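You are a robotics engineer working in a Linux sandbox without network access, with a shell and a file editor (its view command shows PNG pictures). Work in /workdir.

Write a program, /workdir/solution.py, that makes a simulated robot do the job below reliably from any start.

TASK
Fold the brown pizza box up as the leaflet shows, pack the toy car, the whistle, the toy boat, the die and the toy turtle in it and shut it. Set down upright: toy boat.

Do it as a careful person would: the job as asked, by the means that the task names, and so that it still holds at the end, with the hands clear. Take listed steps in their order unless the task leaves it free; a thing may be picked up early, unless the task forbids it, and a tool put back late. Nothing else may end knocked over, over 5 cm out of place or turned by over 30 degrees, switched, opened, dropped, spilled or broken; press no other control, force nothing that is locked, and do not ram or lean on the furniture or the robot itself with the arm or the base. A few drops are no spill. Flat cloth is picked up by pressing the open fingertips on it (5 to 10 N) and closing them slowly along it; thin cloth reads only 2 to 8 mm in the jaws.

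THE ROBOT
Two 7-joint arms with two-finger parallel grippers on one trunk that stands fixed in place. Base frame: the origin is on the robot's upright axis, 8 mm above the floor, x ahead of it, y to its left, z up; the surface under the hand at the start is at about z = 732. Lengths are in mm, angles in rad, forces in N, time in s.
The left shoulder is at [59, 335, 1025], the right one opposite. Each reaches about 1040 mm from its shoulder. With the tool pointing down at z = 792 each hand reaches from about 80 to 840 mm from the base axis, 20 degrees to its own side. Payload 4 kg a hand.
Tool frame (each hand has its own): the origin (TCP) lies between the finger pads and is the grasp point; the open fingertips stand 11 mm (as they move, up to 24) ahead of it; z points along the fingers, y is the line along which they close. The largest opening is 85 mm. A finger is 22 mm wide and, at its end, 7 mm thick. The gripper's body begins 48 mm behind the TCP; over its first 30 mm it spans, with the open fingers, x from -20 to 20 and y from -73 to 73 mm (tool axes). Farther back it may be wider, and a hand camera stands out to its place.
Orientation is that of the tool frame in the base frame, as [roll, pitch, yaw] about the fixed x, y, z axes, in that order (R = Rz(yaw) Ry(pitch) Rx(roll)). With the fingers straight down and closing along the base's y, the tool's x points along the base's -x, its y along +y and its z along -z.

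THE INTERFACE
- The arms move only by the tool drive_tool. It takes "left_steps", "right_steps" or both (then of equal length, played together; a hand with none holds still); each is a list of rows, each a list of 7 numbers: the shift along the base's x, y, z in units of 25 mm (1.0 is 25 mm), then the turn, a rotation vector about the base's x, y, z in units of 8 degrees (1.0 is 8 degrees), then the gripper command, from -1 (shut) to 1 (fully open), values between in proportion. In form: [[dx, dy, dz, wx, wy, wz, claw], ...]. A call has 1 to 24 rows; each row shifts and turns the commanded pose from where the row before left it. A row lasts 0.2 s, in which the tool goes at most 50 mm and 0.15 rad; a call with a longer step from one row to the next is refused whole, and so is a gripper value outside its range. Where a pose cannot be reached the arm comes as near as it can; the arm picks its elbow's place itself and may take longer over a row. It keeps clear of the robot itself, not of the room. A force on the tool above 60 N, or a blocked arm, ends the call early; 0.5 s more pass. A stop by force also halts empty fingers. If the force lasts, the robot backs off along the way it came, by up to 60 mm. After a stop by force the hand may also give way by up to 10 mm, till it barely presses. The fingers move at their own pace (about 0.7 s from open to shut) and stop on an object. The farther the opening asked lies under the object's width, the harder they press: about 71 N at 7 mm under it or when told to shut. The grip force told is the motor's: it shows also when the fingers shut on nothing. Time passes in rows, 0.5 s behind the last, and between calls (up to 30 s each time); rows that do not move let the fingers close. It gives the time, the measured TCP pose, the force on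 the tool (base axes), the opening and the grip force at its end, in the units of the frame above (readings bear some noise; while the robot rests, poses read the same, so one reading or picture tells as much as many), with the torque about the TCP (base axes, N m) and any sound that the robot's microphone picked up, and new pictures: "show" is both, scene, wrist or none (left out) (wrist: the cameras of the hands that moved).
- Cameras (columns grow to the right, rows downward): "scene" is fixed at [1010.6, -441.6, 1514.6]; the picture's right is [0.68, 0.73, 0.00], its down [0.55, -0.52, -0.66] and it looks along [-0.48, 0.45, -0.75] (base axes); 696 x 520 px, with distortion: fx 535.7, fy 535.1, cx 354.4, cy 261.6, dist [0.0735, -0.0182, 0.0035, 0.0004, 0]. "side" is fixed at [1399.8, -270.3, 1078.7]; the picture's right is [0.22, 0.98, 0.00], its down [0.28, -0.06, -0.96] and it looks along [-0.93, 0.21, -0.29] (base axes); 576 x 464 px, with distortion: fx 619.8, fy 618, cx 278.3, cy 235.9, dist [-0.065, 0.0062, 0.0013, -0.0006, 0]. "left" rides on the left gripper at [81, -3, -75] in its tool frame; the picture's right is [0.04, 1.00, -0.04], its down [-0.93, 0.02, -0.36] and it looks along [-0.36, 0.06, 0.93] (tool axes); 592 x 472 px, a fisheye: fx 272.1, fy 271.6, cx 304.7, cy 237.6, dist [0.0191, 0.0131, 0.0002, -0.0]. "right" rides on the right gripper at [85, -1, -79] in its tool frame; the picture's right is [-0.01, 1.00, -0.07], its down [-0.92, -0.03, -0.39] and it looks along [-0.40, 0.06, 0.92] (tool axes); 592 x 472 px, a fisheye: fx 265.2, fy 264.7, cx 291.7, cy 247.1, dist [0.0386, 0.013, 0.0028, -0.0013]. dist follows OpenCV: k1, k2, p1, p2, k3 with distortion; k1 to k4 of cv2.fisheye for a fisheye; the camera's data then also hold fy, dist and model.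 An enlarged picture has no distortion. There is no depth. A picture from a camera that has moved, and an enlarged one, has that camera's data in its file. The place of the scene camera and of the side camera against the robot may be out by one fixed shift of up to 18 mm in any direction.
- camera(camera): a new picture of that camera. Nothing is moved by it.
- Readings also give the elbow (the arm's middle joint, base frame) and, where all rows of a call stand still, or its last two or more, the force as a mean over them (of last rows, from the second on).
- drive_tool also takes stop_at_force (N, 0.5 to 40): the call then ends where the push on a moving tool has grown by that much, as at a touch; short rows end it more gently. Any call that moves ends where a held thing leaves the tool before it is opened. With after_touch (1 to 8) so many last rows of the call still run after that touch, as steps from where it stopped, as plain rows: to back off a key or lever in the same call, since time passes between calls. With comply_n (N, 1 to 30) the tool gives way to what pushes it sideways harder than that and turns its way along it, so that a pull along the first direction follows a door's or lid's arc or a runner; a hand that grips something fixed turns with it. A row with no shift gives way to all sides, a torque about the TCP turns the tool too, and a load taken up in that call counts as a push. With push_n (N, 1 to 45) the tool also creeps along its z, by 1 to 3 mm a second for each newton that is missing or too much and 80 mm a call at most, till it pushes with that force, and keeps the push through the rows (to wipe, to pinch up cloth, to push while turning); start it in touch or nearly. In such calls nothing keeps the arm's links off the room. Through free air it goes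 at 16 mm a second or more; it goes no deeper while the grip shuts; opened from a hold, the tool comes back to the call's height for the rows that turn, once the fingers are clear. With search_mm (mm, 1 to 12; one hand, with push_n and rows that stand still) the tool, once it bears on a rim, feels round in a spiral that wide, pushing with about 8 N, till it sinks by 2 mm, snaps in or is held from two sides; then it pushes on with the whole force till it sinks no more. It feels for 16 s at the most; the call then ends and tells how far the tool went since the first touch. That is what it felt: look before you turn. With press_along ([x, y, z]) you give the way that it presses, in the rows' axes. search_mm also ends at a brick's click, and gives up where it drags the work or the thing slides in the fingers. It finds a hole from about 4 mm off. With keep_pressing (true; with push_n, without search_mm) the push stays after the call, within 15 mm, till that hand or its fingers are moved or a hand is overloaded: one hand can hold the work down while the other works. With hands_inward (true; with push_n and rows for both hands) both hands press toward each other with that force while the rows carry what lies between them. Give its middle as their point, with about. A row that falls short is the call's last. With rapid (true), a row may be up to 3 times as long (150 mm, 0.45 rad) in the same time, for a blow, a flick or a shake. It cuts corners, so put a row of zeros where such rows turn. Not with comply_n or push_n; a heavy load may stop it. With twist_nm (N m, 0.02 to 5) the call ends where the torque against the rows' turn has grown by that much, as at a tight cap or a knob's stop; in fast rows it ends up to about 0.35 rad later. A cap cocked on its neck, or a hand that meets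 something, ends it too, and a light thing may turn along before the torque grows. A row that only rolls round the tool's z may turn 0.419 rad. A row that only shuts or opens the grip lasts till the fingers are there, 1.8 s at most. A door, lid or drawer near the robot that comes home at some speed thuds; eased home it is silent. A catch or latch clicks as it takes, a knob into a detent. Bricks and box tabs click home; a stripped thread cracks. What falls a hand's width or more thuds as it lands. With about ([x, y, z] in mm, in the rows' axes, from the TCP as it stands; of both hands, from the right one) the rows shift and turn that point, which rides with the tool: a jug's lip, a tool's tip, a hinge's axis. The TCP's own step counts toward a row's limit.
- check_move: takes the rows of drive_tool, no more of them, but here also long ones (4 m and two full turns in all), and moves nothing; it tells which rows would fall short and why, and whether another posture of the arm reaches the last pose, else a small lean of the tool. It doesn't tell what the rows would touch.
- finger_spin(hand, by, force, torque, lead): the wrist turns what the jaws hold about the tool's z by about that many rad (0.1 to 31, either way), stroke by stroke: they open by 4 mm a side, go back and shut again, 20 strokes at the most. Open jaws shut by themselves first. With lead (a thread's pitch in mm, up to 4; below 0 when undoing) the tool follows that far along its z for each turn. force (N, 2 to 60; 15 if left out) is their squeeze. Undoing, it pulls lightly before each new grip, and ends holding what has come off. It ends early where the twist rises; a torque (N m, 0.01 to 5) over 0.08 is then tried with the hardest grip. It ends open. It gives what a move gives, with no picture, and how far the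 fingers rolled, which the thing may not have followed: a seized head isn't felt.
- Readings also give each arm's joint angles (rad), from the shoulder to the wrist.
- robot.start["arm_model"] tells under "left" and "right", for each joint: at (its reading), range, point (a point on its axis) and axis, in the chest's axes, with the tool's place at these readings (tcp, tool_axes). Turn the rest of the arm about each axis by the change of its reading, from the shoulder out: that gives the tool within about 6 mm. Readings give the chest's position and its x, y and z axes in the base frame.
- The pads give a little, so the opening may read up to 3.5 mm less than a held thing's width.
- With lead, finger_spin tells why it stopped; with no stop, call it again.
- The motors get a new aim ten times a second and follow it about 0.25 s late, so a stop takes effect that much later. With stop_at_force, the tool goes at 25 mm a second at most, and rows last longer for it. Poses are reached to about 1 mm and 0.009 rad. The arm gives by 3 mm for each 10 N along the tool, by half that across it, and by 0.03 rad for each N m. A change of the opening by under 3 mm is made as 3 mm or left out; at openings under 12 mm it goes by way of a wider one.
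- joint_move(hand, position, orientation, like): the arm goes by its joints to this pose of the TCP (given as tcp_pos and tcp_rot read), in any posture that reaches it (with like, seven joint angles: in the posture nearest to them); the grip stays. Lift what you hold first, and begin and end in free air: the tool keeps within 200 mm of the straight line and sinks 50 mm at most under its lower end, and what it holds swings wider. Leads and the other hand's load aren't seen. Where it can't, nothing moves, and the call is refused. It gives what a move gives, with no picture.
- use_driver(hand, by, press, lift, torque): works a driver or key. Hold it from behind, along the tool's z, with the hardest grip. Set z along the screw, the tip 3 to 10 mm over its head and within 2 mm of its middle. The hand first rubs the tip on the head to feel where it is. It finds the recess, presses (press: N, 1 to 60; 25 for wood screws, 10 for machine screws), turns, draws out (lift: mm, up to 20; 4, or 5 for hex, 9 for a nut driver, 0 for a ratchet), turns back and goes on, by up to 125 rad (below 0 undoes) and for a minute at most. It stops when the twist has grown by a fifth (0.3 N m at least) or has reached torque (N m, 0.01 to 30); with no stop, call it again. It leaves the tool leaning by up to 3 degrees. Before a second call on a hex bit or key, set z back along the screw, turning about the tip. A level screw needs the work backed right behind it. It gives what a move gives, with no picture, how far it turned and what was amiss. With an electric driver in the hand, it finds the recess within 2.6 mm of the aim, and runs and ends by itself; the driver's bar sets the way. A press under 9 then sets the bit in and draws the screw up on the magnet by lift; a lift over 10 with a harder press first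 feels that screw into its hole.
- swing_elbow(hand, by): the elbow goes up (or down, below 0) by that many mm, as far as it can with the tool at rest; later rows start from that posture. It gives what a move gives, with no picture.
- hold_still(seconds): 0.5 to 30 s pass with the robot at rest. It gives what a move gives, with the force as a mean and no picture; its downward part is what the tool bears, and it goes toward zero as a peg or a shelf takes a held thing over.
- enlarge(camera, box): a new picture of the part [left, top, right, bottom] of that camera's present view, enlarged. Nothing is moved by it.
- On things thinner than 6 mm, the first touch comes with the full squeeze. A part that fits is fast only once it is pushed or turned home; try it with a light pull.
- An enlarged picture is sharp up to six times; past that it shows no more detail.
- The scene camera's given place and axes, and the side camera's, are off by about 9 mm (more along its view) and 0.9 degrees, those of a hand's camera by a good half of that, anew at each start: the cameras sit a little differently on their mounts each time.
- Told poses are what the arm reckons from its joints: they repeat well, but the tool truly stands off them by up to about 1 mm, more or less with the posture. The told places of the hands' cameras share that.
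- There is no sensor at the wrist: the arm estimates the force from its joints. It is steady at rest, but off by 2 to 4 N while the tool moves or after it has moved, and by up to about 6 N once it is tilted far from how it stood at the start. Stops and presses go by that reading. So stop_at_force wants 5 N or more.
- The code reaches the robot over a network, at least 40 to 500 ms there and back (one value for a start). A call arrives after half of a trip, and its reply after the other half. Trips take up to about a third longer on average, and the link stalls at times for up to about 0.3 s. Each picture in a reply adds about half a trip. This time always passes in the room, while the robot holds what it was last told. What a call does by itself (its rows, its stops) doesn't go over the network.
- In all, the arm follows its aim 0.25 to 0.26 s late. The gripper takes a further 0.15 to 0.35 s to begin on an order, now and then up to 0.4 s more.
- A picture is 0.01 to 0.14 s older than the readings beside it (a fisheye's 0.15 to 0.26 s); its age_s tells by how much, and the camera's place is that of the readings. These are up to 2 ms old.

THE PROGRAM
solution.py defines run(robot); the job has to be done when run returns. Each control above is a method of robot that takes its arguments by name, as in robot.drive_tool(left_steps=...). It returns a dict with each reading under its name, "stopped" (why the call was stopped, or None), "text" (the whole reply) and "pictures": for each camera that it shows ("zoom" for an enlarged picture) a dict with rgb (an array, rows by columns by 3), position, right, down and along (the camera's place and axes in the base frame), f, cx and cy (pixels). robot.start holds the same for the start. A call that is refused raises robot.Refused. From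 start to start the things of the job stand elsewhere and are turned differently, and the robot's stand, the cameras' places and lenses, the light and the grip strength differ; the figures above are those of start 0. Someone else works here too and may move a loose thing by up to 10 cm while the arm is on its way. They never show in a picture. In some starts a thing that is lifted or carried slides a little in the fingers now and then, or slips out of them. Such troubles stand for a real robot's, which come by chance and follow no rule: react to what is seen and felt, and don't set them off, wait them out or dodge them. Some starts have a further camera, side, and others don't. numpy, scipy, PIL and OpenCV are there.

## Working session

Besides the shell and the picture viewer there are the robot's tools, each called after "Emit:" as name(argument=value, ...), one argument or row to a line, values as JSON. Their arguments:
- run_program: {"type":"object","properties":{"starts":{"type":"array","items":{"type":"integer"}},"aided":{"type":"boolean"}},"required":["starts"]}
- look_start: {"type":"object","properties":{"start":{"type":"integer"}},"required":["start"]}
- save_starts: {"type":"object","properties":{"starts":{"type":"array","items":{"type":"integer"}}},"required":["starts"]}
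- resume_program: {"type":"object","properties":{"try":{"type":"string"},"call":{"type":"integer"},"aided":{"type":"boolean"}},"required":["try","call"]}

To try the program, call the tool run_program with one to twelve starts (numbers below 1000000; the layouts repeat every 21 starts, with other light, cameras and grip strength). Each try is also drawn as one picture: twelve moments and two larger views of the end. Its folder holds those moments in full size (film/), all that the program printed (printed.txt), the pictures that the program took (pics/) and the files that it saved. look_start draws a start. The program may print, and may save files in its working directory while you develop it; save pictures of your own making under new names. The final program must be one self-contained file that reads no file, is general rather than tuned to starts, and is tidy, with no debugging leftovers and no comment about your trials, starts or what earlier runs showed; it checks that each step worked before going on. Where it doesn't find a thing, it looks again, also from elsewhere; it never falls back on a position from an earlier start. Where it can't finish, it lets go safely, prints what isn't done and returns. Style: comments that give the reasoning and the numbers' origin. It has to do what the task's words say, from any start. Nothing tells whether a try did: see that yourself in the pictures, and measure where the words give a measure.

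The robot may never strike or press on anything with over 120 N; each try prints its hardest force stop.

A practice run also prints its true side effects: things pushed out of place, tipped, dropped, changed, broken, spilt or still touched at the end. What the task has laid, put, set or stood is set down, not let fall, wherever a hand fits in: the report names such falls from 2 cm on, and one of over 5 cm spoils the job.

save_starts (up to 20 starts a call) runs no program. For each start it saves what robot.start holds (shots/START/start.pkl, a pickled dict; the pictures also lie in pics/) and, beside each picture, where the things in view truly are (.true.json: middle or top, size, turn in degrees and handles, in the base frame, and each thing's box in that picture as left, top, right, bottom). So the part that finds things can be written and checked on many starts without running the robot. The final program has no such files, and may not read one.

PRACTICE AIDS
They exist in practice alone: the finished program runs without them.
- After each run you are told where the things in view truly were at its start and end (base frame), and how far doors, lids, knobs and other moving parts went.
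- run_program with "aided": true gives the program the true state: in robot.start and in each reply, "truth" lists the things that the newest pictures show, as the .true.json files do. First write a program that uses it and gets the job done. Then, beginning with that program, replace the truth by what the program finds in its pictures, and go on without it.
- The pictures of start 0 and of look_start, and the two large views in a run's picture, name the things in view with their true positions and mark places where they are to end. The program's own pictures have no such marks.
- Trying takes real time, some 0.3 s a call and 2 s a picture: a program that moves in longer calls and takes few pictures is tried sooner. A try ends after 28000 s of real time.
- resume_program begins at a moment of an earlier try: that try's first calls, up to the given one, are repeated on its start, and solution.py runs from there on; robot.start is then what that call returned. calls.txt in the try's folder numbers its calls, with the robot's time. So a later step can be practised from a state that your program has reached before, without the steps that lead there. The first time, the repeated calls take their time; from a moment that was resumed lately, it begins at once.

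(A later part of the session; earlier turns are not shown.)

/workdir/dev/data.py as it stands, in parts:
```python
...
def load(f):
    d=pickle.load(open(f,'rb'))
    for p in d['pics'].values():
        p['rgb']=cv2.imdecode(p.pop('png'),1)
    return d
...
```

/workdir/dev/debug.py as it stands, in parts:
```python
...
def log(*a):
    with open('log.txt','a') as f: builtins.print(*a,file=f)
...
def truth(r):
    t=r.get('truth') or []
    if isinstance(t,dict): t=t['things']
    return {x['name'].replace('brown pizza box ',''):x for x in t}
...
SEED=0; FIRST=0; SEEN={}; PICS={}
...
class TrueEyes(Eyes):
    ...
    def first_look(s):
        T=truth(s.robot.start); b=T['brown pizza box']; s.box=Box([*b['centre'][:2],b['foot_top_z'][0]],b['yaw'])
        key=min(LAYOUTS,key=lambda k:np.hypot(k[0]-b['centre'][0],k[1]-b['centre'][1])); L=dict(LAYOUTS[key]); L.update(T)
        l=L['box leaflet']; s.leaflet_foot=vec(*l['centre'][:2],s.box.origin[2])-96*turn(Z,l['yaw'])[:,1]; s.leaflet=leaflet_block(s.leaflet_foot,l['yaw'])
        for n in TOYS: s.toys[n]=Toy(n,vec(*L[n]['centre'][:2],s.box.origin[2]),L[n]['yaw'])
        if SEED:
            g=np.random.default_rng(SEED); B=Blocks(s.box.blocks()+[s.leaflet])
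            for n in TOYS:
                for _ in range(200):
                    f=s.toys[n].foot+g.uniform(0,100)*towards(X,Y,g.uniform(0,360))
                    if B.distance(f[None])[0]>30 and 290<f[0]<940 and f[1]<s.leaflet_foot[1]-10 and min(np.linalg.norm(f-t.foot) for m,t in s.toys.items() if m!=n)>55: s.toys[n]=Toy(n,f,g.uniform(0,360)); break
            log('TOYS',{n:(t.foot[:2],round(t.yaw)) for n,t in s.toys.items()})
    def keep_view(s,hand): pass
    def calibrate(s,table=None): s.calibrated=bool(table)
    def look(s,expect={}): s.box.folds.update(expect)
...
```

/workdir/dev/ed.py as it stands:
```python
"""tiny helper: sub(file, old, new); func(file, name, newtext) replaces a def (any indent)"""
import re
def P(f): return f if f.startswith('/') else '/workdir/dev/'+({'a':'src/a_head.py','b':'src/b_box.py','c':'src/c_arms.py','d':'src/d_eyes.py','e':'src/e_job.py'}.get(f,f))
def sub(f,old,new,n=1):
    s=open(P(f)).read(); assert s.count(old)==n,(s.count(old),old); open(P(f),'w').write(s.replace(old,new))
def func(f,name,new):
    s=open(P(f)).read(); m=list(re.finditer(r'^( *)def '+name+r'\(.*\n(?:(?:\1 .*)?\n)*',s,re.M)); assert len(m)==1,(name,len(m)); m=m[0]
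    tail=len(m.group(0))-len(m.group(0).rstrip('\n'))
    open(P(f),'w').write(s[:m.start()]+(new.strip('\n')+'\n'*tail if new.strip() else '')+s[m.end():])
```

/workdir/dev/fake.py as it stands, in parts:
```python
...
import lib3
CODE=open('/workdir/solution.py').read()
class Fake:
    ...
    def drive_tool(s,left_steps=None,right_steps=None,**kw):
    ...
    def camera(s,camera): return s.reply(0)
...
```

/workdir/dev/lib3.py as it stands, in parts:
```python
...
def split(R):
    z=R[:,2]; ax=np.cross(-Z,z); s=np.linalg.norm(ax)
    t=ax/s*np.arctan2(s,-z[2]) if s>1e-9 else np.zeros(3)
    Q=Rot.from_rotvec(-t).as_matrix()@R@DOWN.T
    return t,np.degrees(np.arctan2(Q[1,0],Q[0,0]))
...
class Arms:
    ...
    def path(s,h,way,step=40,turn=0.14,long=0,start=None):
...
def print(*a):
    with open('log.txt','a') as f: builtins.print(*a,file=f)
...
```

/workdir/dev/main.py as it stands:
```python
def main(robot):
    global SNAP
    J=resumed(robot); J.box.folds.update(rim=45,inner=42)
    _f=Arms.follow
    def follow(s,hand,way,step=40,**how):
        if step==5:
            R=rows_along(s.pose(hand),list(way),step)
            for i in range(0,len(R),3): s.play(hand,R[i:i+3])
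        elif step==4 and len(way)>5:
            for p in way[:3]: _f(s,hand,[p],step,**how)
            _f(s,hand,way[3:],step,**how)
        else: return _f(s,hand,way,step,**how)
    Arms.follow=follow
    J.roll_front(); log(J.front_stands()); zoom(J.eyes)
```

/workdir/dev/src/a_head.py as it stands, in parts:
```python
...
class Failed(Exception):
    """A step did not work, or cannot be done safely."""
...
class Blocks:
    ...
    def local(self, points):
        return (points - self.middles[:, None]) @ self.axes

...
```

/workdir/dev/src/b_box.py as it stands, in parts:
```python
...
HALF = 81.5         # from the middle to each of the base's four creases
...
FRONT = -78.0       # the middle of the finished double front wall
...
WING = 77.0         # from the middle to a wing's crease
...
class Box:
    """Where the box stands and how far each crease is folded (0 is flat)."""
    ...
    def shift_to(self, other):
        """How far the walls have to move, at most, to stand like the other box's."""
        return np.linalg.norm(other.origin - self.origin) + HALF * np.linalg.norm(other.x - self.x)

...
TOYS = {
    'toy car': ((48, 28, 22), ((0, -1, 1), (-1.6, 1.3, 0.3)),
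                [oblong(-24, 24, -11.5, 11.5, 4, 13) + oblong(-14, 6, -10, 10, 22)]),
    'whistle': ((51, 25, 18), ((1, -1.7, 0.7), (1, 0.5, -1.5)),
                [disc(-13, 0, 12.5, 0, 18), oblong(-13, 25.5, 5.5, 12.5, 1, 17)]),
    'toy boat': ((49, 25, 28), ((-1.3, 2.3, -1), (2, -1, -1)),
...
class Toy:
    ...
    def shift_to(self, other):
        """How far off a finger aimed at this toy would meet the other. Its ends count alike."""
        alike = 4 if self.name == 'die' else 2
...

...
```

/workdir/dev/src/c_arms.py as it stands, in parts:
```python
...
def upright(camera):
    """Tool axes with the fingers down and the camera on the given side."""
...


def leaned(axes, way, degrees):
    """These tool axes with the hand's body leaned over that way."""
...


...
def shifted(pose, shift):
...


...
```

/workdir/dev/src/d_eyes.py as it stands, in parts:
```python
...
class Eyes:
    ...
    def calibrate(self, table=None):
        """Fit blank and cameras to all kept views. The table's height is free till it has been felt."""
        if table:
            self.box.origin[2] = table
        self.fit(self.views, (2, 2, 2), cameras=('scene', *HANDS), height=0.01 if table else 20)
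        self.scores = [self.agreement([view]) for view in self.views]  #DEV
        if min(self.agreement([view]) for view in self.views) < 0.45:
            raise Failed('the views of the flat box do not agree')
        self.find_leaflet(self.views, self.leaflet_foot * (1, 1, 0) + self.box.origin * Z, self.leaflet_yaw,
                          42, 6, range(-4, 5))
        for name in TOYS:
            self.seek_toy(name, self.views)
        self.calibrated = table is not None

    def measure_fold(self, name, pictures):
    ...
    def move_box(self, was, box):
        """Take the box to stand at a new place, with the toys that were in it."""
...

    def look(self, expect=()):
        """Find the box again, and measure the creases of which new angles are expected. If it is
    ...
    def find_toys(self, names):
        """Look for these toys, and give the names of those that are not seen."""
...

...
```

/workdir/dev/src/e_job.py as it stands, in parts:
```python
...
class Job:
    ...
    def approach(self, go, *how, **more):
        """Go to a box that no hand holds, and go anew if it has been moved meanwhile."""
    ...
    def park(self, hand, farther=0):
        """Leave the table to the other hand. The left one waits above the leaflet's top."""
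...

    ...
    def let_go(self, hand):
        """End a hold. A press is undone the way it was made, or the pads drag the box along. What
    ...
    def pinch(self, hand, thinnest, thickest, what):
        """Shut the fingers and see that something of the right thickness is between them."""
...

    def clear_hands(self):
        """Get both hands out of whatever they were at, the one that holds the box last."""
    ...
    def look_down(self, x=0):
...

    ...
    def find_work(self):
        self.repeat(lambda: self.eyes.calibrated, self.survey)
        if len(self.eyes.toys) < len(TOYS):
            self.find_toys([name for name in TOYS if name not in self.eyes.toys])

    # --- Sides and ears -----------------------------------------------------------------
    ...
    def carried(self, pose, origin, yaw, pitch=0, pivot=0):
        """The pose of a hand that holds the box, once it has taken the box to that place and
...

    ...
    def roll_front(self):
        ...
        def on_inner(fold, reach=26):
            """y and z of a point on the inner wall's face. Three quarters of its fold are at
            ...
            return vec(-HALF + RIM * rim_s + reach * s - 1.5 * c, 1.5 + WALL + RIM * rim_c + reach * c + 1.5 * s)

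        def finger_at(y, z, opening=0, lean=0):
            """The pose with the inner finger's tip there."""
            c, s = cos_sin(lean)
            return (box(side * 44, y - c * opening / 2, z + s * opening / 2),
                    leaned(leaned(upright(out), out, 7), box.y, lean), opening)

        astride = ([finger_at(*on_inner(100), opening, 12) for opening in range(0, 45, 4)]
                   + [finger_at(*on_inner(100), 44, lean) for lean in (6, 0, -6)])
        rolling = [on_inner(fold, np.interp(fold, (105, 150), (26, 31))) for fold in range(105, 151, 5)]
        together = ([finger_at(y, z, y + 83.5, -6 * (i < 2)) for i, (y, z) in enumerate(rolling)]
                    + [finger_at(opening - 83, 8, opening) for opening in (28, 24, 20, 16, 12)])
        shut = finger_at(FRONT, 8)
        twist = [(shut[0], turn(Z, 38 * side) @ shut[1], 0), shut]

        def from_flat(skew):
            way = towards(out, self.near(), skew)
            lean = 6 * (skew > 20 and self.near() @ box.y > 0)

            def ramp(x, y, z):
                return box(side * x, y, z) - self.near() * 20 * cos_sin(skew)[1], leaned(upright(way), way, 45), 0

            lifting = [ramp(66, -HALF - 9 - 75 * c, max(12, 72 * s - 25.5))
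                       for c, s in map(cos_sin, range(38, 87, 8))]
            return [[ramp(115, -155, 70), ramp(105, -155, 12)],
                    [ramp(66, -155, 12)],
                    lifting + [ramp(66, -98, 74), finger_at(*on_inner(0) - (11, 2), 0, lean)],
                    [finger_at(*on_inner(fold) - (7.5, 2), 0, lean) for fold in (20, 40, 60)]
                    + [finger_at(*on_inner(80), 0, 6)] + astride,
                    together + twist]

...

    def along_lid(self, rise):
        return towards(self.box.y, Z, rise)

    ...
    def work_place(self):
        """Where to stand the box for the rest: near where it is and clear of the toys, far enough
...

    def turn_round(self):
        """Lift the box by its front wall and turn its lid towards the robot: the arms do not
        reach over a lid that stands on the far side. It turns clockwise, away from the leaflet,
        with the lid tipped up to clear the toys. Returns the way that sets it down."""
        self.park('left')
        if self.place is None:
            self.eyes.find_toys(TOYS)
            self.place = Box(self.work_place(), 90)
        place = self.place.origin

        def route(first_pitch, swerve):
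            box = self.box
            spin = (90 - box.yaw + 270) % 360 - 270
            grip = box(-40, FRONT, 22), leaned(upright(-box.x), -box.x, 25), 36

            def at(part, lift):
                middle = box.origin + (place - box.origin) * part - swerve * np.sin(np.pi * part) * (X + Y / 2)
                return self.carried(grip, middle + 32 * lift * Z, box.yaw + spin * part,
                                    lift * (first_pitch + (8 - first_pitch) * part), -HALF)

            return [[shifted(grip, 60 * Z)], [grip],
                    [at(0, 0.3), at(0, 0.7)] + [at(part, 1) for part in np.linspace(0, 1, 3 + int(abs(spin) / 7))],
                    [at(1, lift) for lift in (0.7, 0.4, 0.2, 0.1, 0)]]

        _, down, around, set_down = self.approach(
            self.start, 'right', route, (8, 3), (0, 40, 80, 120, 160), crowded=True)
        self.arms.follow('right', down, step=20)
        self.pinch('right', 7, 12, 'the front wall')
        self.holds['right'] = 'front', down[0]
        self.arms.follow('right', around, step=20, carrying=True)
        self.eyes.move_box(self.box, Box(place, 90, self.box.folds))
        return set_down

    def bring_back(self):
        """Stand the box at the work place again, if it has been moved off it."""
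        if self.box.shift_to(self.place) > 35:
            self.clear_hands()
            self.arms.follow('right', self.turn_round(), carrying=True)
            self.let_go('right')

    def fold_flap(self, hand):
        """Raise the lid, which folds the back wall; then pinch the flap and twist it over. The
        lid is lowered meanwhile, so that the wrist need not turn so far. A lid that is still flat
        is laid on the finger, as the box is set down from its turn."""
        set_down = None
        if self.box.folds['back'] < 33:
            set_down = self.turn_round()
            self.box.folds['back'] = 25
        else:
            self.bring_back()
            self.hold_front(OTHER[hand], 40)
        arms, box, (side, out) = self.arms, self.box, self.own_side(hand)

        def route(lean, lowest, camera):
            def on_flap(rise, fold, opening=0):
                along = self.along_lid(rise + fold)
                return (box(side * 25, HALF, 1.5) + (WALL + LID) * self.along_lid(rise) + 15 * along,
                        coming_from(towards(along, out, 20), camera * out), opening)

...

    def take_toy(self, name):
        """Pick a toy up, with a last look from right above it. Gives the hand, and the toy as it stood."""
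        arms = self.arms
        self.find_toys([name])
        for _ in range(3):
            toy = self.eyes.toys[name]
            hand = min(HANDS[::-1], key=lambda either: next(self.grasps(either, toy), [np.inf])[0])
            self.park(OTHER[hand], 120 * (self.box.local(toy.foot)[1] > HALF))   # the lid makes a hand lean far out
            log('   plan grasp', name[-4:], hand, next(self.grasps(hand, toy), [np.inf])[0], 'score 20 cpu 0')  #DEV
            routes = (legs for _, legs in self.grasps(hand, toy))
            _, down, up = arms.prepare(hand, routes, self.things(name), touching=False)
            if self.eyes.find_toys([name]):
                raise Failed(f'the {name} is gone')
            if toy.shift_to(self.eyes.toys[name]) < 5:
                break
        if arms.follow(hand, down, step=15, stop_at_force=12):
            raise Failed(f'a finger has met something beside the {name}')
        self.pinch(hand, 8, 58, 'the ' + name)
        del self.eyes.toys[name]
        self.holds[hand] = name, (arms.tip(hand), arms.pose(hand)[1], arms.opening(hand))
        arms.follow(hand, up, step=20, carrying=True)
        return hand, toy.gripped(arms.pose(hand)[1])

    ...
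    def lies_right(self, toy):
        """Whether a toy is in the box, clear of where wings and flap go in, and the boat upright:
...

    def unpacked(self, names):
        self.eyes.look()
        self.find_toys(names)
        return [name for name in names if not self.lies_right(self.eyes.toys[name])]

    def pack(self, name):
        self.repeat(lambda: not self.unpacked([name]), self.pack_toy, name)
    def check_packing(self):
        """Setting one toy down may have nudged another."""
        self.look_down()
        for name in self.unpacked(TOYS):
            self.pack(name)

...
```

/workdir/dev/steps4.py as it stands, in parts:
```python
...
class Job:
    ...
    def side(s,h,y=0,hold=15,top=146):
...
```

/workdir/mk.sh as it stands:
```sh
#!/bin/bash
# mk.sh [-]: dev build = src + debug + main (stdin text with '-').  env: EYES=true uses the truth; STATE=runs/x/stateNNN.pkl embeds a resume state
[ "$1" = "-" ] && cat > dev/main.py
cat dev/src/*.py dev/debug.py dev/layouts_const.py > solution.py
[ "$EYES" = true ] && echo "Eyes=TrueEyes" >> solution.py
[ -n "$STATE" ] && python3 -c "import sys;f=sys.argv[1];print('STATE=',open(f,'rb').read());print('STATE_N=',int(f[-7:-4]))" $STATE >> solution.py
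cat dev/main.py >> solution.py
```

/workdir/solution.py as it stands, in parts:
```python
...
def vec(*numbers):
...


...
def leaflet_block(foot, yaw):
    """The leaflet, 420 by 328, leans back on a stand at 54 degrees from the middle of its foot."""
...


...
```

```bash
cd /workdir && python3 - <<'E'
import sys; sys.path.insert(0,'dev')
from ed import *
sub('e','''        astride = ([finger_at(*on_inner(100), opening, 12) for opening in range(0, 45, 4)]
                   + [finger_at(*on_inner(100), 44, lean) for lean in (6, 0, -6)])
''','')
sub('e','''            return [[ramp(115, -155, 70), ramp(105, -155, 12)],
''','''            astride = ([finger_at(*on_inner(100), opening, 12) for opening in range(0, 45, 4)]
                       + [finger_at(*on_inner(100), 44, less) for less in (6, 0, -6)])
            return [[ramp(115, -155, 70), ramp(105, -155, 12)],
''')
E
for i in 119 215 316 319 419; do echo == $i; grep -E "^TOYS|plan grasp|why|RETRY|FAILED" /tmp/fake$i/log.txt | sed 's/array//g; s/  */ /g' | cut -c1-260 | head -9; grep -E "take_toy|park" /tmp/fake$i/log.txt | tail -4 | sed 's/err.*g / g /; s/  */ /g' | cut -c1-200; done
```

```text
== 119
TOYS {'toy car': (([ 305.3, -221. ]), 295), 'whistle': (([500.6, 24.7]), 9), 'toy boat': (([876. , 10.9]), 202), 'die': (([712. , 28.9]), 10), 'toy turtle': (([561. , 32.6]), 350)}
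 plan grasp car left 40.0 score 20 cpu 0
 plan FAILED carry<pack_toy left the left hand has no clear way
 plan FAILED carry<pack_toy left the left hand has no clear way
RETRY pack_toy ('toy car',) the left hand has no clear way pack_toy:1881 > carry:1875
RETRY pack_toy ('toy car',) the toy car is not to be seen <lambda>:1906 > unpacked:1902 > find_toys:1258
RETRY pack_toy ('toy car',) the toy car is not to be seen <lambda>:1906 > unpacked:1902 > find_toys:1258
RETRY pack_toy ('toy car',) the toy car is not to be seen <lambda>:1906 > unpacked:1902 > find_toys:1258
RETRY pack_toy ('toy car',) the toy car is not to be seen <lambda>:1906 > unpacked:1902 > find_toys:1258
 [212] hover<park l [360. 174.6 320. ] g 0 [ 1.1 0.2 0.8 1.6 -0.1 1.4 -1.8]
 plan hover<park left score 20 rank 1 rows 1 swing 0 cpu 0.0
 [213] hover<park r [-330. 124.6 250. ] g 0 [-0.5 0.3 -0.1 1.6 0. 1.2 -1.2]
 plan hover<park right score 20 rank 1 rows 10 swing 0 cpu 0.0
== 215
TOYS {'toy car': (([913.3, 90.9]), 358), 'whistle': (([579.7, 64.4]), 28), 'toy boat': (([331.1, 99.9]), 79), 'die': (([809.1, -23.6]), 284), 'toy turtle': (([913.1, -33.4]), 122)}
 plan grasp car right inf score 20 cpu 0
 plan FAILED take_toy<pack_toy right the right hand has no clear way
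RETRY pack_toy ('toy car',) the right hand has no clear way pack_toy:1871 > take_toy:1856
 plan grasp car right inf score 20 cpu 0
 plan FAILED take_toy<pack_toy right the right hand has no clear way
RETRY pack_toy ('toy car',) the right hand has no clear way pack_toy:1871 > take_toy:1856
 plan grasp car right inf score 20 cpu 0
 plan FAILED take_toy<pack_toy right the right hand has no clear way
 [173] hover<park l [360. 179.8 320. ] g 0 [ 0.8 0.1 0.5 1.7 -0.1 1.4 -1.8]
 plan hover<park left score 20 rank 1 rows 1 swing 0 cpu 0.0
 [174] hover<park r [-330. 129.8 250. ] g 0 [-0.4 0.3 -0. 1.6 0. 1.2 -1.2]
 plan hover<park right score 20 rank 1 rows 1 swing 0 cpu 0.0
== 316
TOYS {'toy car': (([301.3, 197.7]), 39), 'whistle': (([372.8, 45.3]), 331), 'toy boat': (([832.4, 259. ]), 223), 'die': (([650.9, 241.9]), 37), 'toy turtle': (([494.4, 231.8]), 316)}
 plan grasp car right 0.0 score 20 cpu 0
 plan grasp stle right inf score 20 cpu 0
 plan FAILED take_toy<pack_toy right the right hand has no clear way
RETRY pack_toy ('whistle',) the right hand has no clear way pack_toy:1871 > take_toy:1856
 plan grasp stle right inf score 20 cpu 0
 plan FAILED take_toy<pack_toy right the right hand has no clear way
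RETRY pack_toy ('whistle',) the right hand has no clear way pack_toy:1871 > take_toy:1856
 plan grasp stle right inf score 20 cpu 0
 [187] hover<park l [360. 168. 320.] g 0 [ 0.1 0.1 0.3 1.6 -0. 1.4 -1.4]
 plan hover<park left score 20 rank 1 rows 3 swing 0 cpu 0.0
 [188] hover<park r [-330. 118. 250.] g 0 [-0.1 0.2 -0.1 1.7 0. 1.2 -1.7]
 plan hover<park right score 20 rank 1 rows 1 swing 0 cpu 0.0
== 319
TOYS {'toy car': (([ 329.9, -142. ]), 105), 'whistle': (([481.6, 60.3]), 127), 'toy boat': (([794. , -56.4]), 280), 'die': (([712.8, 4. ]), 328), 'toy turtle': (([622.4, 3.3]), 58)}
 plan grasp car left 89.0 score 20 cpu 0
 plan FAILED carry<pack_toy left the left hand has no clear way
 plan FAILED carry<pack_toy left the left hand has no clear way
 why 0 work /12 travel /19 arm /31
 why 0 work /12 travel ball2=-62@13 fing=0@4 ball6=0@20 /42 arm j7=-33@16 /54
RETRY pack_toy ('toy car',) the left hand has no clear way pack_toy:1881 > carry:1875
RETRY pack_toy ('toy car',) the toy car is not to be seen <lambda>:1906 > unpacked:1902 > find_toys:1258
RETRY pack_toy ('toy car',) the toy car is not to be seen <lambda>:1906 > unpacked:1902 > find_toys:1258
 [208] hover<park l [360. 174.6 320. ] g 0 [ 0.9 0.1 0.6 1.6 -0.1 1.4 -1.9]
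 plan hover<park left score 20 rank 1 rows 1 swing 0 cpu 0.0
 [209] hover<park r [-330. 124.6 250. ] g 0 [-0.5 0.3 -0.1 1.6 0. 1.2 -1.2]
 plan hover<park right score 20 rank 1 rows 10 swing 0 cpu 0.0
== 419
TOYS {'toy car': (([ 335. , -221.7]), 168), 'whistle': (([484.3, 39. ]), 139), 'toy boat': (([800.7, -10.5]), 266), 'die': (([700.4, 41.5]), 125), 'toy turtle': (([663.1, -6. ]), 226)}
 plan grasp car left 69.0 score 20 cpu 0
 plan FAILED carry<pack_toy left the left hand has no clear way
 plan FAILED carry<pack_toy left the left hand has no clear way
 why 6 work /12 travel ball2=-65@2 ball7=-58@4 fing=0@0 /10 arm /22
 why 4 work /12 travel ball2=-72@3 ball7=-55@5 fing=0@1 /10 arm /22
RETRY pack_toy ('toy car',) the left hand has no clear way pack_toy:1881 > carry:1875
RETRY pack_toy ('toy car',) the toy car is not to be seen <lambda>:1906 > unpacked:1902 > find_toys:1258
RETRY pack_toy ('toy car',) the toy car is not to be seen <lambda>:1906 > unpacked:1902 > find_toys:1258
 [208] hover<park l [360. 174.6 320. ] g 0 [ 1. 0.1 0.7 1.6 -0.1 1.4 -1.8]
 plan hover<park left score 20 rank 1 rows 1 swing 0 cpu 0.0
 [209] hover<park r [-330. 124.6 250. ] g 0 [-0.5 0.3 -0.1 1.6 0. 1.2 -1.2]
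 plan hover<park right score 20 rank 1 rows 10 swing 0 cpu 0.0
```

```bash
cd /workdir && python3 - <<'E'
import glob,re,numpy as np
for f in sorted(glob.glob('runs/0[3-5]*/log.txt')):
    last={}; out=[]; packed=set()
    for l in open(f):
        if l.startswith(('TOYS','CAL')):
            for n,x,y in re.findall(r'(car|stle|boat|die|rtle)\[ *(-?[\d.]+) +(-?[\d.]+) *\]',l):
                p=np.array([float(x),float(y)])
                if n in last and 12<np.linalg.norm(p-last[n])<112: out.append(f"{n}@{l.split()[1]} {last[n]}->{p}")
                last[n]=p
        if l.startswith('RETRY pack'): out.append(l[15:80].strip())
    if last: print(f[5:-8],out)
E
```

```text
032_start2 []
033_start2 ['car@222 [219.  82.]->[216. 148.]', 'stle@222 [205. 241.]->[177. 303.]', 'boat@222 [194. -96.]->[219. -31.]', 'die@222 [174. 182.]->[155. 240.]', 'rtle@222 [ 204. -170.]->[ 240. -103.]']
034_start0 []
034_start12 []
034_start14 []
036_start12 []
038_start105 []
038_start115 ['stle@55 [531. -16.]->[594. -90.]', 'stle@207 [594. -90.]->[530. -14.]', "('whistle',) the whistle is not to be seen <lambda>:1886 > unpack", "('whistle',) the whistle is not to be seen <lambda>:1886 > unpack", "('whistle',) the whistle is not to be seen <lambda>:1886 > unpack", "('whistle',) the whistle is not to be seen <lambda>:1886 > unpack", "('whistle',) the whistle is not to be seen <lambda>:1886 > unpack"]
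038_start122 ["('whistle',) the right hand did not get hold of the whistle pack_", 'stle@383 [443.  32.]->[442. -38.]']
038_start124 ['car@356 [ 316. -125.]->[ 303. -131.]', 'car@363 [ 303. -131.]->[ 318. -125.]']
041_start1016 []
041_start1021 []
041_start1028 []
041_start1032 ["('toy car',) the right hand was stopped: stopped in row 6 (right", 'car@315 [490.  95.]->[515.  36.]', 'car@345 [516.  34.]->[533. -53.]']
041_start1036 ['stle@55 [323.  18.]->[329.  31.]']
041_start1039 ['car@339 [414. -14.]->[467. -88.]', "('toy car',) it did not come out right", "('whistle',) the right hand did not get hold of the whistle pack_", 'stle@406 [533. -15.]->[467. -16.]', "('whistle',) the right hand did not get hold of the whistle pack_"]
044_start1028 []
045_start1036 []
046_start1009 ["('toy turtle',) the right hand did not get hold of the toy turtle", 'rtle@457 [846.  12.]->[869.  14.]']
046_start1012 ["('toy car',) the right hand was stopped: stopped in row 3 (right"]
046_start1013 []
046_start1014 ["('whistle',) the left hand did not get hold of the whistle pack_t", 'stle@343 [923. 169.]->[918.  98.]']
046_start1017 ['car@192 [451.  31.]->[494.  -5.]']
046_start1019 []
054_start1019 ["('whistle',) the right hand did not get hold of the whistle pack_", 'stle@375 [518.   2.]->[600. -13.]']
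```

```bash
cd /workdir && head -3 runs/054_start1019/calls.txt | cut -c1-200; grep -E "^ *(36[0-4])\b" runs/054_start1019/calls.txt | cut -c1-200; ./mk.sh - <<E
def main(robot):
    def w(r): 
        t=truth(r).get('whistle'); log(t and (t['centre'],t['yaw'],t['tilt']), r['right_opening'], r['right_tcp_pos'])
    w(robot.camera(camera='scene')); w(robot.camera(camera='right'))
    for g in (34,30,26,22,18,0):
        w(robot.drive_tool(right_steps=[[0,0,0,0,0,0,g/42.5-1]]*2,show='wrist'))
E
```

```text
1 0.1 s camera
2 0.2 s camera
3 0.3 s camera
360 627.8 s camera
361 627.9 s camera
362 632.5 s drive_tool
363 634.0 s drive_tool
364 635.4 s drive_tool
```

Emit:
resume_program(
  try="054_start1019",
  call=362,
  aided=true,
)

```text
start 1019: the program crashed; ended at 633 s after 1 calls; force stops 0; side effects: none; picture: runs/057_start1019/film.png
truly, at the start (base frame, mm): brown pizza box middle [601.0, -168.0, 740.0], turned 94.0 degrees; toy car middle [314.0, -14.0, 749.0], turned 123.0 degrees; brown pizza box inside top [600.0, -168.0, 741.0], turned 94.0 degrees; whistle middle [515.0, 1.0, 747.0], turned 0.0 degrees; toy boat middle [792.0, -68.0, 752.0], turned -107.0 degrees; die middle [827.0, -126.0, 750.0], turned -22.0 degrees; toy turtle middle [367.0, 9.0, 747.0], turned 174.0 degrees; brown pizza box left back ear middle [507.0, -276.0, 740.0], turned to 0.0 degrees (shut 90.0, open 0.0); brown pizza box back wall middle [499.0, -175.0, 740.0], turned to -0.0 degrees (shut 90.0, open 0.0); brown pizza box left lid wing middle [406.0, -273.0, 740.0], turned to 0.0 degrees (shut 90.0, open 0.0); brown pizza box lid middle [403.0, -181.0, 740.0], turned to 0.0 degrees (shut 90.0, open 0.0); brown pizza box left side middle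 [608.0, -270.0, 740.0], turned to 0.0 degrees (shut 90.0, open 0.0); brown pizza box right back ear middle [494.0, -73.0, 740.0], turned to 0.0 degrees (shut 90.0, open 0.0); box leaflet middle [622.0, 125.0, 871.0], turned -7.0 degrees; brown pizza box right lid wing middle [394.0, -89.0, 740.0], turned to 0.0 degrees (shut 90.0, open 0.0); brown pizza box lid flap middle [310.0, -187.0, 740.0], turned to 0.0 degrees (shut 90.0, open 0.0)
truly, at the end (base frame, mm): brown pizza box middle [572.0, -179.0, 740.0], turned 91.0 degrees; toy car middle [523.0, -142.0, 752.0], turned -179.0 degrees; brown pizza box inside top [570.0, -180.0, 741.0], turned 91.0 degrees; whistle middle [598.0, -13.0, 747.0], turned 4.0 degrees; toy boat middle [792.0, -68.0, 752.0], turned -107.0 degrees; die middle [827.0, -126.0, 750.0], turned -22.0 degrees; toy turtle middle [367.0, 9.0, 747.0], turned 174.0 degrees; brown pizza box right side middle [570.0, -98.0, 760.0], turned to 89.7 degrees (shut 90.0, open 0.0); brown pizza box right back ear middle [493.0, -123.0, 760.0], turned to 90.5 degrees (shut 90.0, open 0.0); brown pizza box right lid wing middle [408.0, -105.0, 830.0], turned to 85.7 degrees (shut 90.0, open 0.0); box leaflet middle [622.0, 125.0, 871.0], turned -7.0 degrees; brown pizza box back wall middle [475.0, -182.0, 753.0], turned to 40.5 degrees (shut 90.0, open 0.0); brown pizza box right front ear middle [649.0, -122.0, 760.0], turned to 89.5 degrees (shut 90.0, open 0.0); brown pizza box lid middle [401.0, -183.0, 816.0], turned to 0.1 degrees (shut 90.0, open 0.0); brown pizza box inner wall middle [647.0, -178.0, 761.0], turned to 97.9 degrees (shut 90.0, open 0.0); brown pizza box wall top middle [651.0, -178.0, 781.0], turned to 81.0 degrees (shut 90.0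, open 0.0)
truly, parts that move: brown pizza box left back ear turns from 90 (shut) to 0 (open) degrees: 0 at the start, 0 to 89.3 on the way, 89.2 at the end; brown pizza box back wall turns from 90 (shut) to 0 (open) degrees: -0 at the start, -1.6 to 89.4 on the way, 40.5 at the end; brown pizza box left lid wing turns from 90 (shut) to 0 (open) degrees: 0 at the start, -0.5 to 156.8 on the way, 93.2 at the end; brown pizza box lid turns from 90 (shut) to 0 (open) degrees: 0 at the start, -0.9 to 8.8 on the way, 0.1 at the end; brown pizza box left side turns from 90 (shut) to 0 (open) degrees: 0 at the start, 0 to 89.7 on the way, 88.5 at the end; brown pizza box right back ear turns from 90 (shut) to 0 (open) degrees: 0 at the start, 0 to 90.7 on the way, 90.5 at the end; brown pizza box right lid wing turns from 90 (shut) to 0 (open) degrees: 0 at the start, 0 to 151.5 on the way, 85.7 at the end; brown pizza box lid flap turns from 90 (shut) to 0 (open) degrees: 0 at the start, -1.2 to 124.4 on the way, 62.6 at the end
Traceback (most recent call last):
  File "solution.py", line 2199, in run
    try: main(robot)
         ~~~~^^^^^^^
  File "solution.py", line 2214, in main
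    w(robot.camera(camera='scene')); w(robot.camera(camera='right'))
    ~^^^^^^^^^^^^^^^^^^^^^^^^^^^^^^
  File "solution.py", line 2213, in w
    t=truth(r).get('whistle'); log(t and (t['centre'],t['yaw'],t['tilt']), r['right_opening'], r['right_tcp_pos'])
                                                                           ~^^^^^^^^^^^^^^^^^
KeyError: 'right_opening'
```

```bash
cd /workdir && cat runs/057_start1019/log.txt
```

```text
cat: runs/057_start1019/log.txt: No such file or directory
```

```bash
cd /workdir && python3 - <<'E'
import json,glob,os,numpy as np,cv2
img=np.full((700,1000,3),255,np.uint8)
col={'toy car':(255,0,0),'whistle':(0,0,255),'toy boat':(0,200,200),'die':(200,0,200),'toy turtle':(0,160,0)}
def px(x,y): return int(x),int(450-y)
for d in sorted(glob.glob('shots/*'),key=lambda s:int(s[6:])):
    T={}
    for f in glob.glob(d+'/pics/*.true.json'): T.update({t['name']:t for t in json.load(open(f))['things']})
    b=T['brown pizza box']; by=b['centre'][1]; B=b['yaw']>0
    cv2.drawMarker(img,px(b['centre'][0],0),(0,0,0),cv2.MARKER_CROSS if B else cv2.MARKER_DIAMOND,6)
    for n,c in col.items():
        if n in T:
            x,y=T[n]['centre'][:2]; cv2.circle(img,px(x,y-by),4,c,-1 if B else 1)
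            if y-by<150 and x<480: print(d[6:],n,round(x),round(y-by),'box',[round(v) for v in b['centre'][:2]],b['yaw'])
cv2.rectangle(img,px(490,83),px(656,-83),(0,0,0),1); cv2.rectangle(img,px(335,80),px(490,-80),(120,120,120),1)
cv2.imwrite('/tmp/toys.png',img[100:600,200:])
E
```

```text
0 toy car 408 145 box [591, -122] -78.0
1 whistle 367 127 box [538, -72] -111.0
2 die 347 143 box [552, -69] 99.0
4 whistle 313 110 box [497, -71] -97.0
6 toy boat 390 145 box [553, -32] -96.0
7 whistle 324 136 box [536, -118] 89.0
8 toy car 341 146 box [544, -66] 106.0
9 whistle 377 121 box [548, -139] -84.0
12 toy car 422 121 box [614, -146] 131.0
13 toy car 459 139 box [568, -135] -62.0
13 whistle 337 102 box [568, -135] -62.0
14 whistle 434 97 box [635, -112] -135.0
16 whistle 307 60 box [579, 30] -82.0
18 whistle 348 129 box [523, 6] -93.0
18 toy boat 302 -54 box [523, 6] -93.0
19 toy car 316 31 box [574, -157] -107.0
20 toy car 439 122 box [644, -97] 112.0
20 whistle 336 77 box [644, -97] 112.0
21 toy car 408 145 box [591, -122] -78.0
22 whistle 367 127 box [538, -72] -111.0
23 die 347 143 box [552, -69] 99.0
25 whistle 313 110 box [497, -71] -97.0
27 toy boat 390 145 box [553, -32] -96.0
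28 whistle 324 136 box [536, -118] 89.0
29 toy car 341 146 box [544, -66] 106.0
30 whistle 377 121 box [548, -139] -84.0
33 toy car 422 121 box [614, -146] 131.0
34 toy car 459 139 box [568, -135] -62.0
34 whistle 337 102 box [568, -135] -62.0
35 whistle 434 97 box [635, -112] -135.0
37 whistle 307 59 box [579, 31] -82.0
39 whistle 348 129 box [523, 6] -93.0
39 toy boat 302 -54 box [523, 6] -93.0
1000 toy car 459 139 box [568, -135] -62.0
1000 whistle 337 102 box [568, -135] -62.0
1001 whistle 434 97 box [635, -112] -135.0
1003 whistle 307 59 box [579, 31] -82.0
1005 whistle 348 129 box [523, 6] -93.0
1005 toy boat 302 -54 box [523, 6] -93.0
1006 toy car 316 31 box [574, -157] -107.0
1007 toy car 439 122 box [644, -97] 112.0
1007 whistle 336 77 box [644, -97] 112.0
1008 toy car 408 145 box [591, -122] -78.0
1009 whistle 367 127 box [538, -72] -111.0
1010 die 347 143 box [552, -69] 99.0
1012 whistle 313 110 box [497, -71] -97.0
1014 toy boat 390 145 box [553, -32] -96.0
1015 whistle 324 136 box [536, -118] 89.0
1016 toy car 341 146 box [544, -66] 106.0
1017 whistle 377 121 box [548, -139] -84.0
1020 toy car 422 121 box [614, -146] 131.0
1021 toy car 459 139 box [568, -135] -62.0
1021 whistle 337 102 box [568, -135] -62.0
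1022 whistle 434 97 box [635, -112] -135.0
1024 whistle 307 59 box [579, 31] -82.0
1026 whistle 348 129 box [523, 6] -93.0
1026 toy boat 302 -54 box [523, 6] -93.0
1027 toy car 316 31 box [574, -157] -107.0
1028 toy car 439 122 box [644, -97] 112.0
1028 whistle 336 77 box [644, -97] 112.0
1029 toy car 408 145 box [591, -122] -78.0
1030 whistle 367 127 box [538, -72] -111.0
1031 die 347 143 box [552, -69] 99.0
1033 whistle 313 110 box [497, -71] -97.0
1035 toy boat 390 145 box [553, -32] -96.0
1036 whistle 324 136 box [536, -118] 89.0
1037 toy car 341 146 box [544, -66] 106.0
1038 whistle 377 121 box [548, -139] -84.0
```

View /tmp/toys.png

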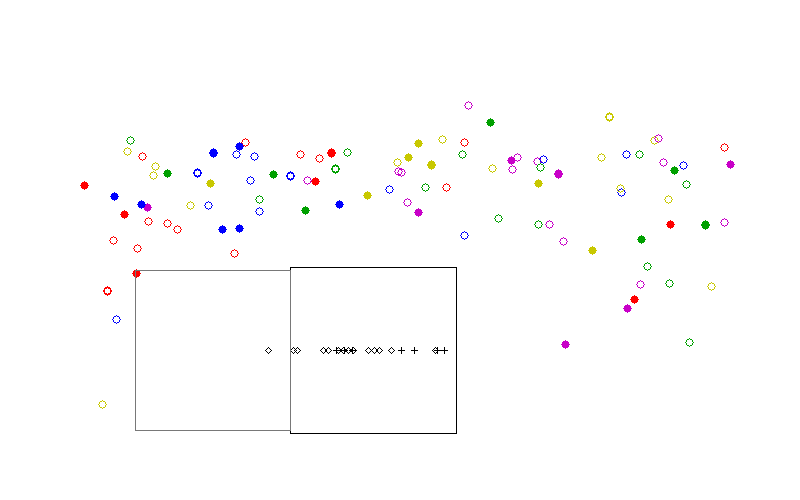

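```bash
cd /workdir && python3 - <<'E'
import sys; sys.path.insert(0,'dev')
from ed import *
func('e','find_toys','''
    def missing(self, names):
        """Look for toys, if need be also from above the box and beyond its ends. Gives those that
        do not show."""
        missing = self.eyes.find_toys(names)
        for x in (0, 150, -150):
            if missing:
                self.look_down(x)
                missing = self.eyes.find_toys(missing)
        for name in missing:
            self.eyes.toys.pop(name, None)
        return missing

    def find_toy(self, name):
        if self.missing([name]):
            raise Failed(f'the {name} is not to be seen')
''')
sub('e','''        if len(self.eyes.toys) < len(TOYS):
            self.find_toys([name for name in TOYS if name not in self.eyes.toys])
''','''        for name in TOYS:
            if name not in self.eyes.toys:
                self.find_toy(name)
''')
sub('e','''        self.find_toys([name])
        for _ in range(3):''','''        self.find_toy(name)
        for _ in range(3):''')
func('e','unpacked','''
    def unpacked(self, names):
        self.eyes.look()
        missing = self.missing(names)
        return [name for name in names if name in missing or not self.lies_right(self.eyes.toys[name])]
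''')
func('e','turn_round','''
    def turn_round(self):
        """Take the box by its front wall and turn its lid towards the robot: the arms do not reach
        over a lid that stands on the far side. It turns clockwise, away from the leaflet. While the
        lid is flat, the box is lifted and tipped to clear the toys. Returns the way that sets it down."""
        self.park('left')
        if self.place is None:
            self.eyes.find_toys(TOYS)
            self.place = Box(self.work_place(), 90)
        place, flat = self.place, self.box.folds['back'] < 33

        def route(lean, first_pitch, swerve):
            box = self.box
            spin = (place.yaw - box.yaw + 250) % 360 - 250
            grip = box(-40, FRONT, 22), leaned(upright(-box.x), -box.x, lean), 36

            def at(part, lift):
                middle = box.origin + (place.origin - box.origin) * part - swerve * np.sin(np.pi * part) * (X + Y / 2)
                return self.carried(grip, middle + 32 * flat * lift * Z, box.yaw + spin * part,
                                    flat * lift * (first_pitch + (8 - first_pitch) * part), -HALF)

            return [[shifted(grip, 60 * Z)], [grip],
                    [at(0, 0.3), at(0, 0.7)] + [at(part, 1) for part in np.linspace(0, 1, 3 + int(abs(spin) / 7))],
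                    [at(1, lift) for lift in (0.7, 0.4, 0.2, 0.1, 0)]]

        choices = ([25], (8, 3), (0, 40, 80, 120, 160)) if flat else ((10, 0, 25), [0], [0])
        _, down, around, set_down = self.approach(self.start, 'right', route, *choices, crowded=flat)
        self.arms.follow('right', down, step=20)
        self.pinch('right', 7, 12, 'the front wall')
        self.holds['right'] = 'front', down[0]
        self.arms.follow('right', around, step=20, carrying=True)
        self.eyes.move_box(self.box, Box(place.origin, place.yaw, self.box.folds))
        return set_down
''')
func('e','bring_back','''
    def stand_box(self, yaw=90):
        """Stand the box at the work place, turned so, unless it is there already."""
        self.place = Box(self.place.origin, yaw)
        if self.box.shift_to(self.place) > 35:
            self.clear_hands()
            self.arms.follow('right', self.turn_round(), carrying=True)
            self.let_go('right')
            self.eyes.look()
''')
sub('e','''        self.bring_back()
        arms, (hand, toy)''','''        self.stand_box(self.uncovering(name))
        arms, (hand, toy)''')
sub('e','self.bring_back()','self.stand_box()',4)
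sub('e','''    def take_toy(self, name):''','''    def uncovering(self, name):
        """A yaw of the box at which its lid is out of a toy's way. One that does not show may lie under it."""
        if name not in self.eyes.toys:
            return 140 if self.place.yaw == 90 else 90
        for yaw in (self.place.yaw, 90, 140, 45):
            x, y, _ = Box(self.place.origin, yaw).local(self.eyes.toys[name].foot)
            if y < HALF or abs(x) > WING + 33:
                break
        return yaw

    def take_toy(self, name):''')
sub('e','''        """Setting one toy down may have nudged another."""
''','''        """Setting one toy down may have nudged another."""
        self.stand_box()
''')
E
grep -n "def move_box" -A14 dev/src/d_eyes.py; grep -n "def look" -A50 dev/src/d_eyes.py; grep -h "^LOOK" runs/04[16]*/log.txt runs/054*/log.txt | grep -o "ba=[0-9]*" | sort | uniq -c | tr '\n' ' '
```

```text
435:    def move_box(self, was, box):
436-        """Take the box to stand at a new place, with the toys that were in it."""
437-        self.box = box
438-        for name, toy in self.toys.items():
439-            if was.over_base(toy.foot):
440-                self.toys[name] = Toy(name, box(*was.local(toy.foot)), toy.yaw + box.yaw - was.yaw)
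441-
442-    def look(self, expect=()):
443-        """Find the box again, and measure the creases of which new angles are expected. If it is
444-        not where it was left, it is sought as far round as someone may have moved it."""
445-        pictures, was, found = self.pictures(self.box(0, 60, 30), 290), self.box, {}
446-        raised = [name for name in ('back', 'lid') if was.folds[name]]
447-        for moved in (False, True):
448-            self.box = Box(was.origin, was.yaw, was.folds | dict(expect))
449-            if moved:
442:    def look(self, expect=()):
443-        """Find the box again, and measure the creases of which new angles are expected. If it is
444-        not where it was left, it is sought as far round as someone may have moved it."""
445-        pictures, was, found = self.pictures(self.box(0, 60, 30), 290), self.box, {}
446-        raised = [name for name in ('back', 'lid') if was.folds[name]]
447-        for moved in (False, True):
448-            self.box = Box(was.origin, was.yaw, was.folds | dict(expect))
449-            if moved:
450-                self.seek_box(pictures, 120, 8, range(-36, 37, 3))
451-            if raised:
452-                self.measure_fold(raised[-1], pictures)
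453-            self.seek_box(pictures, 9, 3, range(-3, 4))
454-            self.fit(pictures, (4, 3, 2, 2), raised)
455-            found[self.agreement(pictures)] = self.box
456-            if max(found) > 0.52:
457-                break
458-        self.scores = list(found)  #DEV
459-        self.last = pictures  #DEV
460-        if max(found) < 0.35:
461-            self.box = was
462-            raise Failed('the box is not to be seen')
463-        self.move_box(was, found[max(found)])
464-        for name in expect:
465-            self.measure_fold(name, pictures)
466-
467-    def seek_toy(self, name, pictures):
468-        """Look for a toy where it was, then as far round as someone may have moved it; or all over
469-        the table, which ends at the leaflet, if it has no place yet. Says whether it is seen."""
470-        was = self.toys.get(name)
471-        score, toy = match_toy(name, was.foot, pictures, self.box) if was else (0, None)
472-        if score < 0.7 or np.linalg.norm(toy.foot - was.foot) > 12:
473-            places = grid(was.foot, 150, 3) if was else grid(self.box.origin, 450, 3)
474-            spots = likely_spots(name, places, places[..., 1] < self.leaflet_foot[1] + 60, pictures, self.box)
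475-            score, toy = max([(score, toy)] + [match_toy(name, spot, pictures, self.box) for spot in spots],
476-                             key=lambda match: match[0])
477-        self.scores = score  #DEV
478-        if score > 0.5:
479-            self.toys[name] = toy
480-        return score > 0.5
481-
482-    def find_toys(self, names):
483-        """Look for these toys, and give the names of those that are not seen."""
484-        feet = [self.toys[name].foot for name in names if name in self.toys] or [self.box.origin]
485-        radius = np.linalg.norm(np.ptp(feet, axis=0)) / 2 + (170 if set(names) <= set(self.toys) else 600)
486-        pictures = self.pictures((np.min(feet, axis=0) + np.max(feet, axis=0)) / 2, radius)
487-        return [name for name in names if not self.seek_toy(name, pictures)]
488-
489-    def funnel(self):
490-        """Where the boat's red funnel is, from its foot: the place that is red from all sides."""
491-        boat = self.toys['toy boat']
492-        places = np.vstack([grid(boat.foot + z * Z, 26, 2) for z in range(4, 31, 2)])
      2 ba=33       2 ba=34      11 ba=35      14 ba=36       9 ba=37       5 ba=38      14 ba=39      55 ba=40      36 ba=41      75 ba=42      10 ba=43      58 ba=44       2 ba=45       8 ba=46       7 ba=87       4 ba=88       1 ba=89 
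```

```bash
cd /workdir && python3 - <<'E'
import sys; sys.path.insert(0,'dev')
from ed import *
sub('e',"place, flat = self.place, self.box.folds['back'] < 33","place, flat = self.place, self.lid_is_flat()")
sub('e',"if self.box.folds['back'] < 33:","if self.lid_is_flat():")
sub('e','''    def along_lid(self, rise):''','''    def lid_is_flat(self):
        """Once it has been raised upright, it rests at about 40 degrees."""
        return self.box.folds['back'] < 27

    def along_lid(self, rise):''')
E
: > dev/main.py; EYES=true ./mk.sh; export OMP_NUM_THREADS=1; time python3 dev/fake.py 13 14 16 18 19 20 119 316 319 419 118 218 116 216 120 | cut -c1-220
```

```text
13 615s 243 calls cpu 4 ok | 
14 632s 252 calls cpu 6 ok | carry<pack_toy right 3
16 648s 264 calls cpu 4 ok | 
18 649s 261 calls cpu 4 ok | 
19 655s 276 calls cpu 5 ok | carry<pack_toy right 8
20 680s 286 calls cpu 5 ok
    RETRY pack_toy ('toy turtle',) it did not come out right | carry<pack_toy right 8; FAILED carry<pack_toy right the
119 674s 277 calls cpu 6 ok | take_toy<pack_toy right 7
316 651s 264 calls cpu 4 ok | 
319 646s 271 calls cpu 5 ok | carry<pack_toy right 8
419 645s 273 calls cpu 5 ok | carry<pack_toy right 8
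118 656s 262 calls cpu 4 ok | 
218 643s 260 calls cpu 4 ok | 
116 647s 263 calls cpu 4 ok | 
216 635s 260 calls cpu 4 ok | carry<pack_toy right 8; carry<pack_toy right 8
120 655s 275 calls cpu 4 ok | 
real	0m51.904s
user	1m36.140s
sys	0m0.243s
```

```bash
cd /workdir && python3 - <<'E'
import sys; sys.path.insert(0,'dev')
from ed import *
sub('e',"for yaw in (self.place.yaw, 90, 140, 45):","for yaw in (90, 140, 45):")
E
sed -i "s#CODE=open('/workdir/solution.py').read()#CODE=open(os.environ.get('CODE','/workdir/solution.py')).read()#" dev/fake.py
EYES=true ./mk.sh; cp solution.py /tmp/fakecode.py; ./mk.sh; export OMP_NUM_THREADS=1; time CODE=/tmp/fakecode.py python3 dev/fake.py $(seq 0 20) $(seq 500 520) $(seq 600 620) $(seq 700 720) > /tmp/stress.txt; grep -B1 -E "^    " /tmp/stress.txt | cut -c1-170
```

```text
0 627s 253 calls cpu 5 ok
    RETRY pack_toy ('die',) it did not come out right | FAILED carry<pack_toy right the
--
10 645s 268 calls cpu 6 ok
    RETRY pack_toy ('toy turtle',) it did not come out right | pinch_wing<square_wing right 8; carry<pack_toy right 8; FAILED carry<pack_toy right the
--
17 632s 261 calls cpu 5 ok
    RETRY pack_toy ('die',) it did not come out right | FAILED carry<pack_toy right the
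--
500 638s 253 calls cpu 5 ok
    RETRY pack_toy ('die',) it did not come out right | carry<pack_toy right 8; FAILED carry<pack_toy right the
--
503 631s 256 calls cpu 5 ok
    RETRY pack_toy ('toy boat',) it did not come out right | carry<pack_toy right 8; FAILED carry<pack_toy right the
--
517 660s 263 calls cpu 5 ok
    RETRY pack_toy ('die',) it did not come out right | FAILED carry<pack_toy right the
--
600 635s 253 calls cpu 5 ok
    RETRY pack_toy ('toy boat',) it did not come out right | carry<pack_toy right 8; FAILED carry<pack_toy right the
--
612 640s 263 calls cpu 6 ok
    RETRY pack_toy ('die',) it did not come out right | FAILED carry<pack_toy left the
--
617 636s 261 calls cpu 5 ok
    RETRY pack_toy ('die',) it did not come out right | FAILED carry<pack_toy right the
--
620 688s 287 calls cpu 5 ok
    RETRY pack_toy ('toy turtle',) it did not come out right | FAILED carry<pack_toy left the
700 649s 266 calls cpu 5 ok
    RETRY pack_toy ('toy boat',) it did not come out right | FAILED carry<pack_toy left the; take_toy<pack_toy right 7
--
712 603s 280 calls cpu 3 ok
    why 0 work  /12 travel far=15@8 /11 arm j6=3@8 elb=20@17 /23
    why 0 work  /12 travel far=15@43 /46 arm j7=-31@25 /58
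    RETRY pack_toy ('toy car',) the right hand has no clear way pack_toy:1904 > carry:1898 | FAILED carry<pack_toy right the; FAILED carry<pack_toy right the
713 640s 258 calls cpu 4 ok
    RETRY pack_toy ('toy turtle',) it did not come out right | FAILED carry<pack_toy right the; carry<pack_toy right 8
real	4m27.582s
user	8m45.432s
sys	0m0.830s
```

```bash
cd /workdir && python3 - <<'E'
import sys; sys.path.insert(0,'dev')
from ed import *
sub('debug.py','''            g=np.random.default_rng(SEED); B=''','''            g=np.random.default_rng(SEED)
            if SEED>=1000:
                dy=np.clip(s.box.origin[1]+g.uniform(-40,40),-185,40)-s.box.origin[1]
                s.box=Box(vec(np.clip(s.box.origin[0]+g.uniform(-40,40),490,650),s.box.origin[1]+dy,s.box.origin[2]),np.sign(s.box.yaw)*np.clip(abs(s.box.yaw)+g.uniform(-20,20),55,137))
                s.leaflet_foot=s.leaflet_foot+dy*Y; s.leaflet=leaflet_block(s.leaflet_foot,l['yaw'])
                for t in s.toys.values(): t.foot=t.foot+dy*Y
                log('BOX',s.box.origin,s.box.yaw,s.leaflet_foot)
            B=''')
E
EYES=true ./mk.sh; cp solution.py /tmp/fakecode.py; ./mk.sh; tail -3 solution.py | cut -c1-100; export OMP_NUM_THREADS=1; (CODE=/tmp/fakecode.py nohup nice python3 dev/fake.py $(seq 1000 1020) $(seq 1100 1120) $(seq 1200 1220) $(seq 1300 1320) $(seq 1400 1420) > /tmp/stress2.txt 2>&1 &)
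```

```text
        return r
    Arms.follow=follow
LAYOUTS={(591.0, -122.0): {'toy car': {'centre': [408.0, 23.0], 'yaw': -171.0}, 'whistle': {'centre'
```

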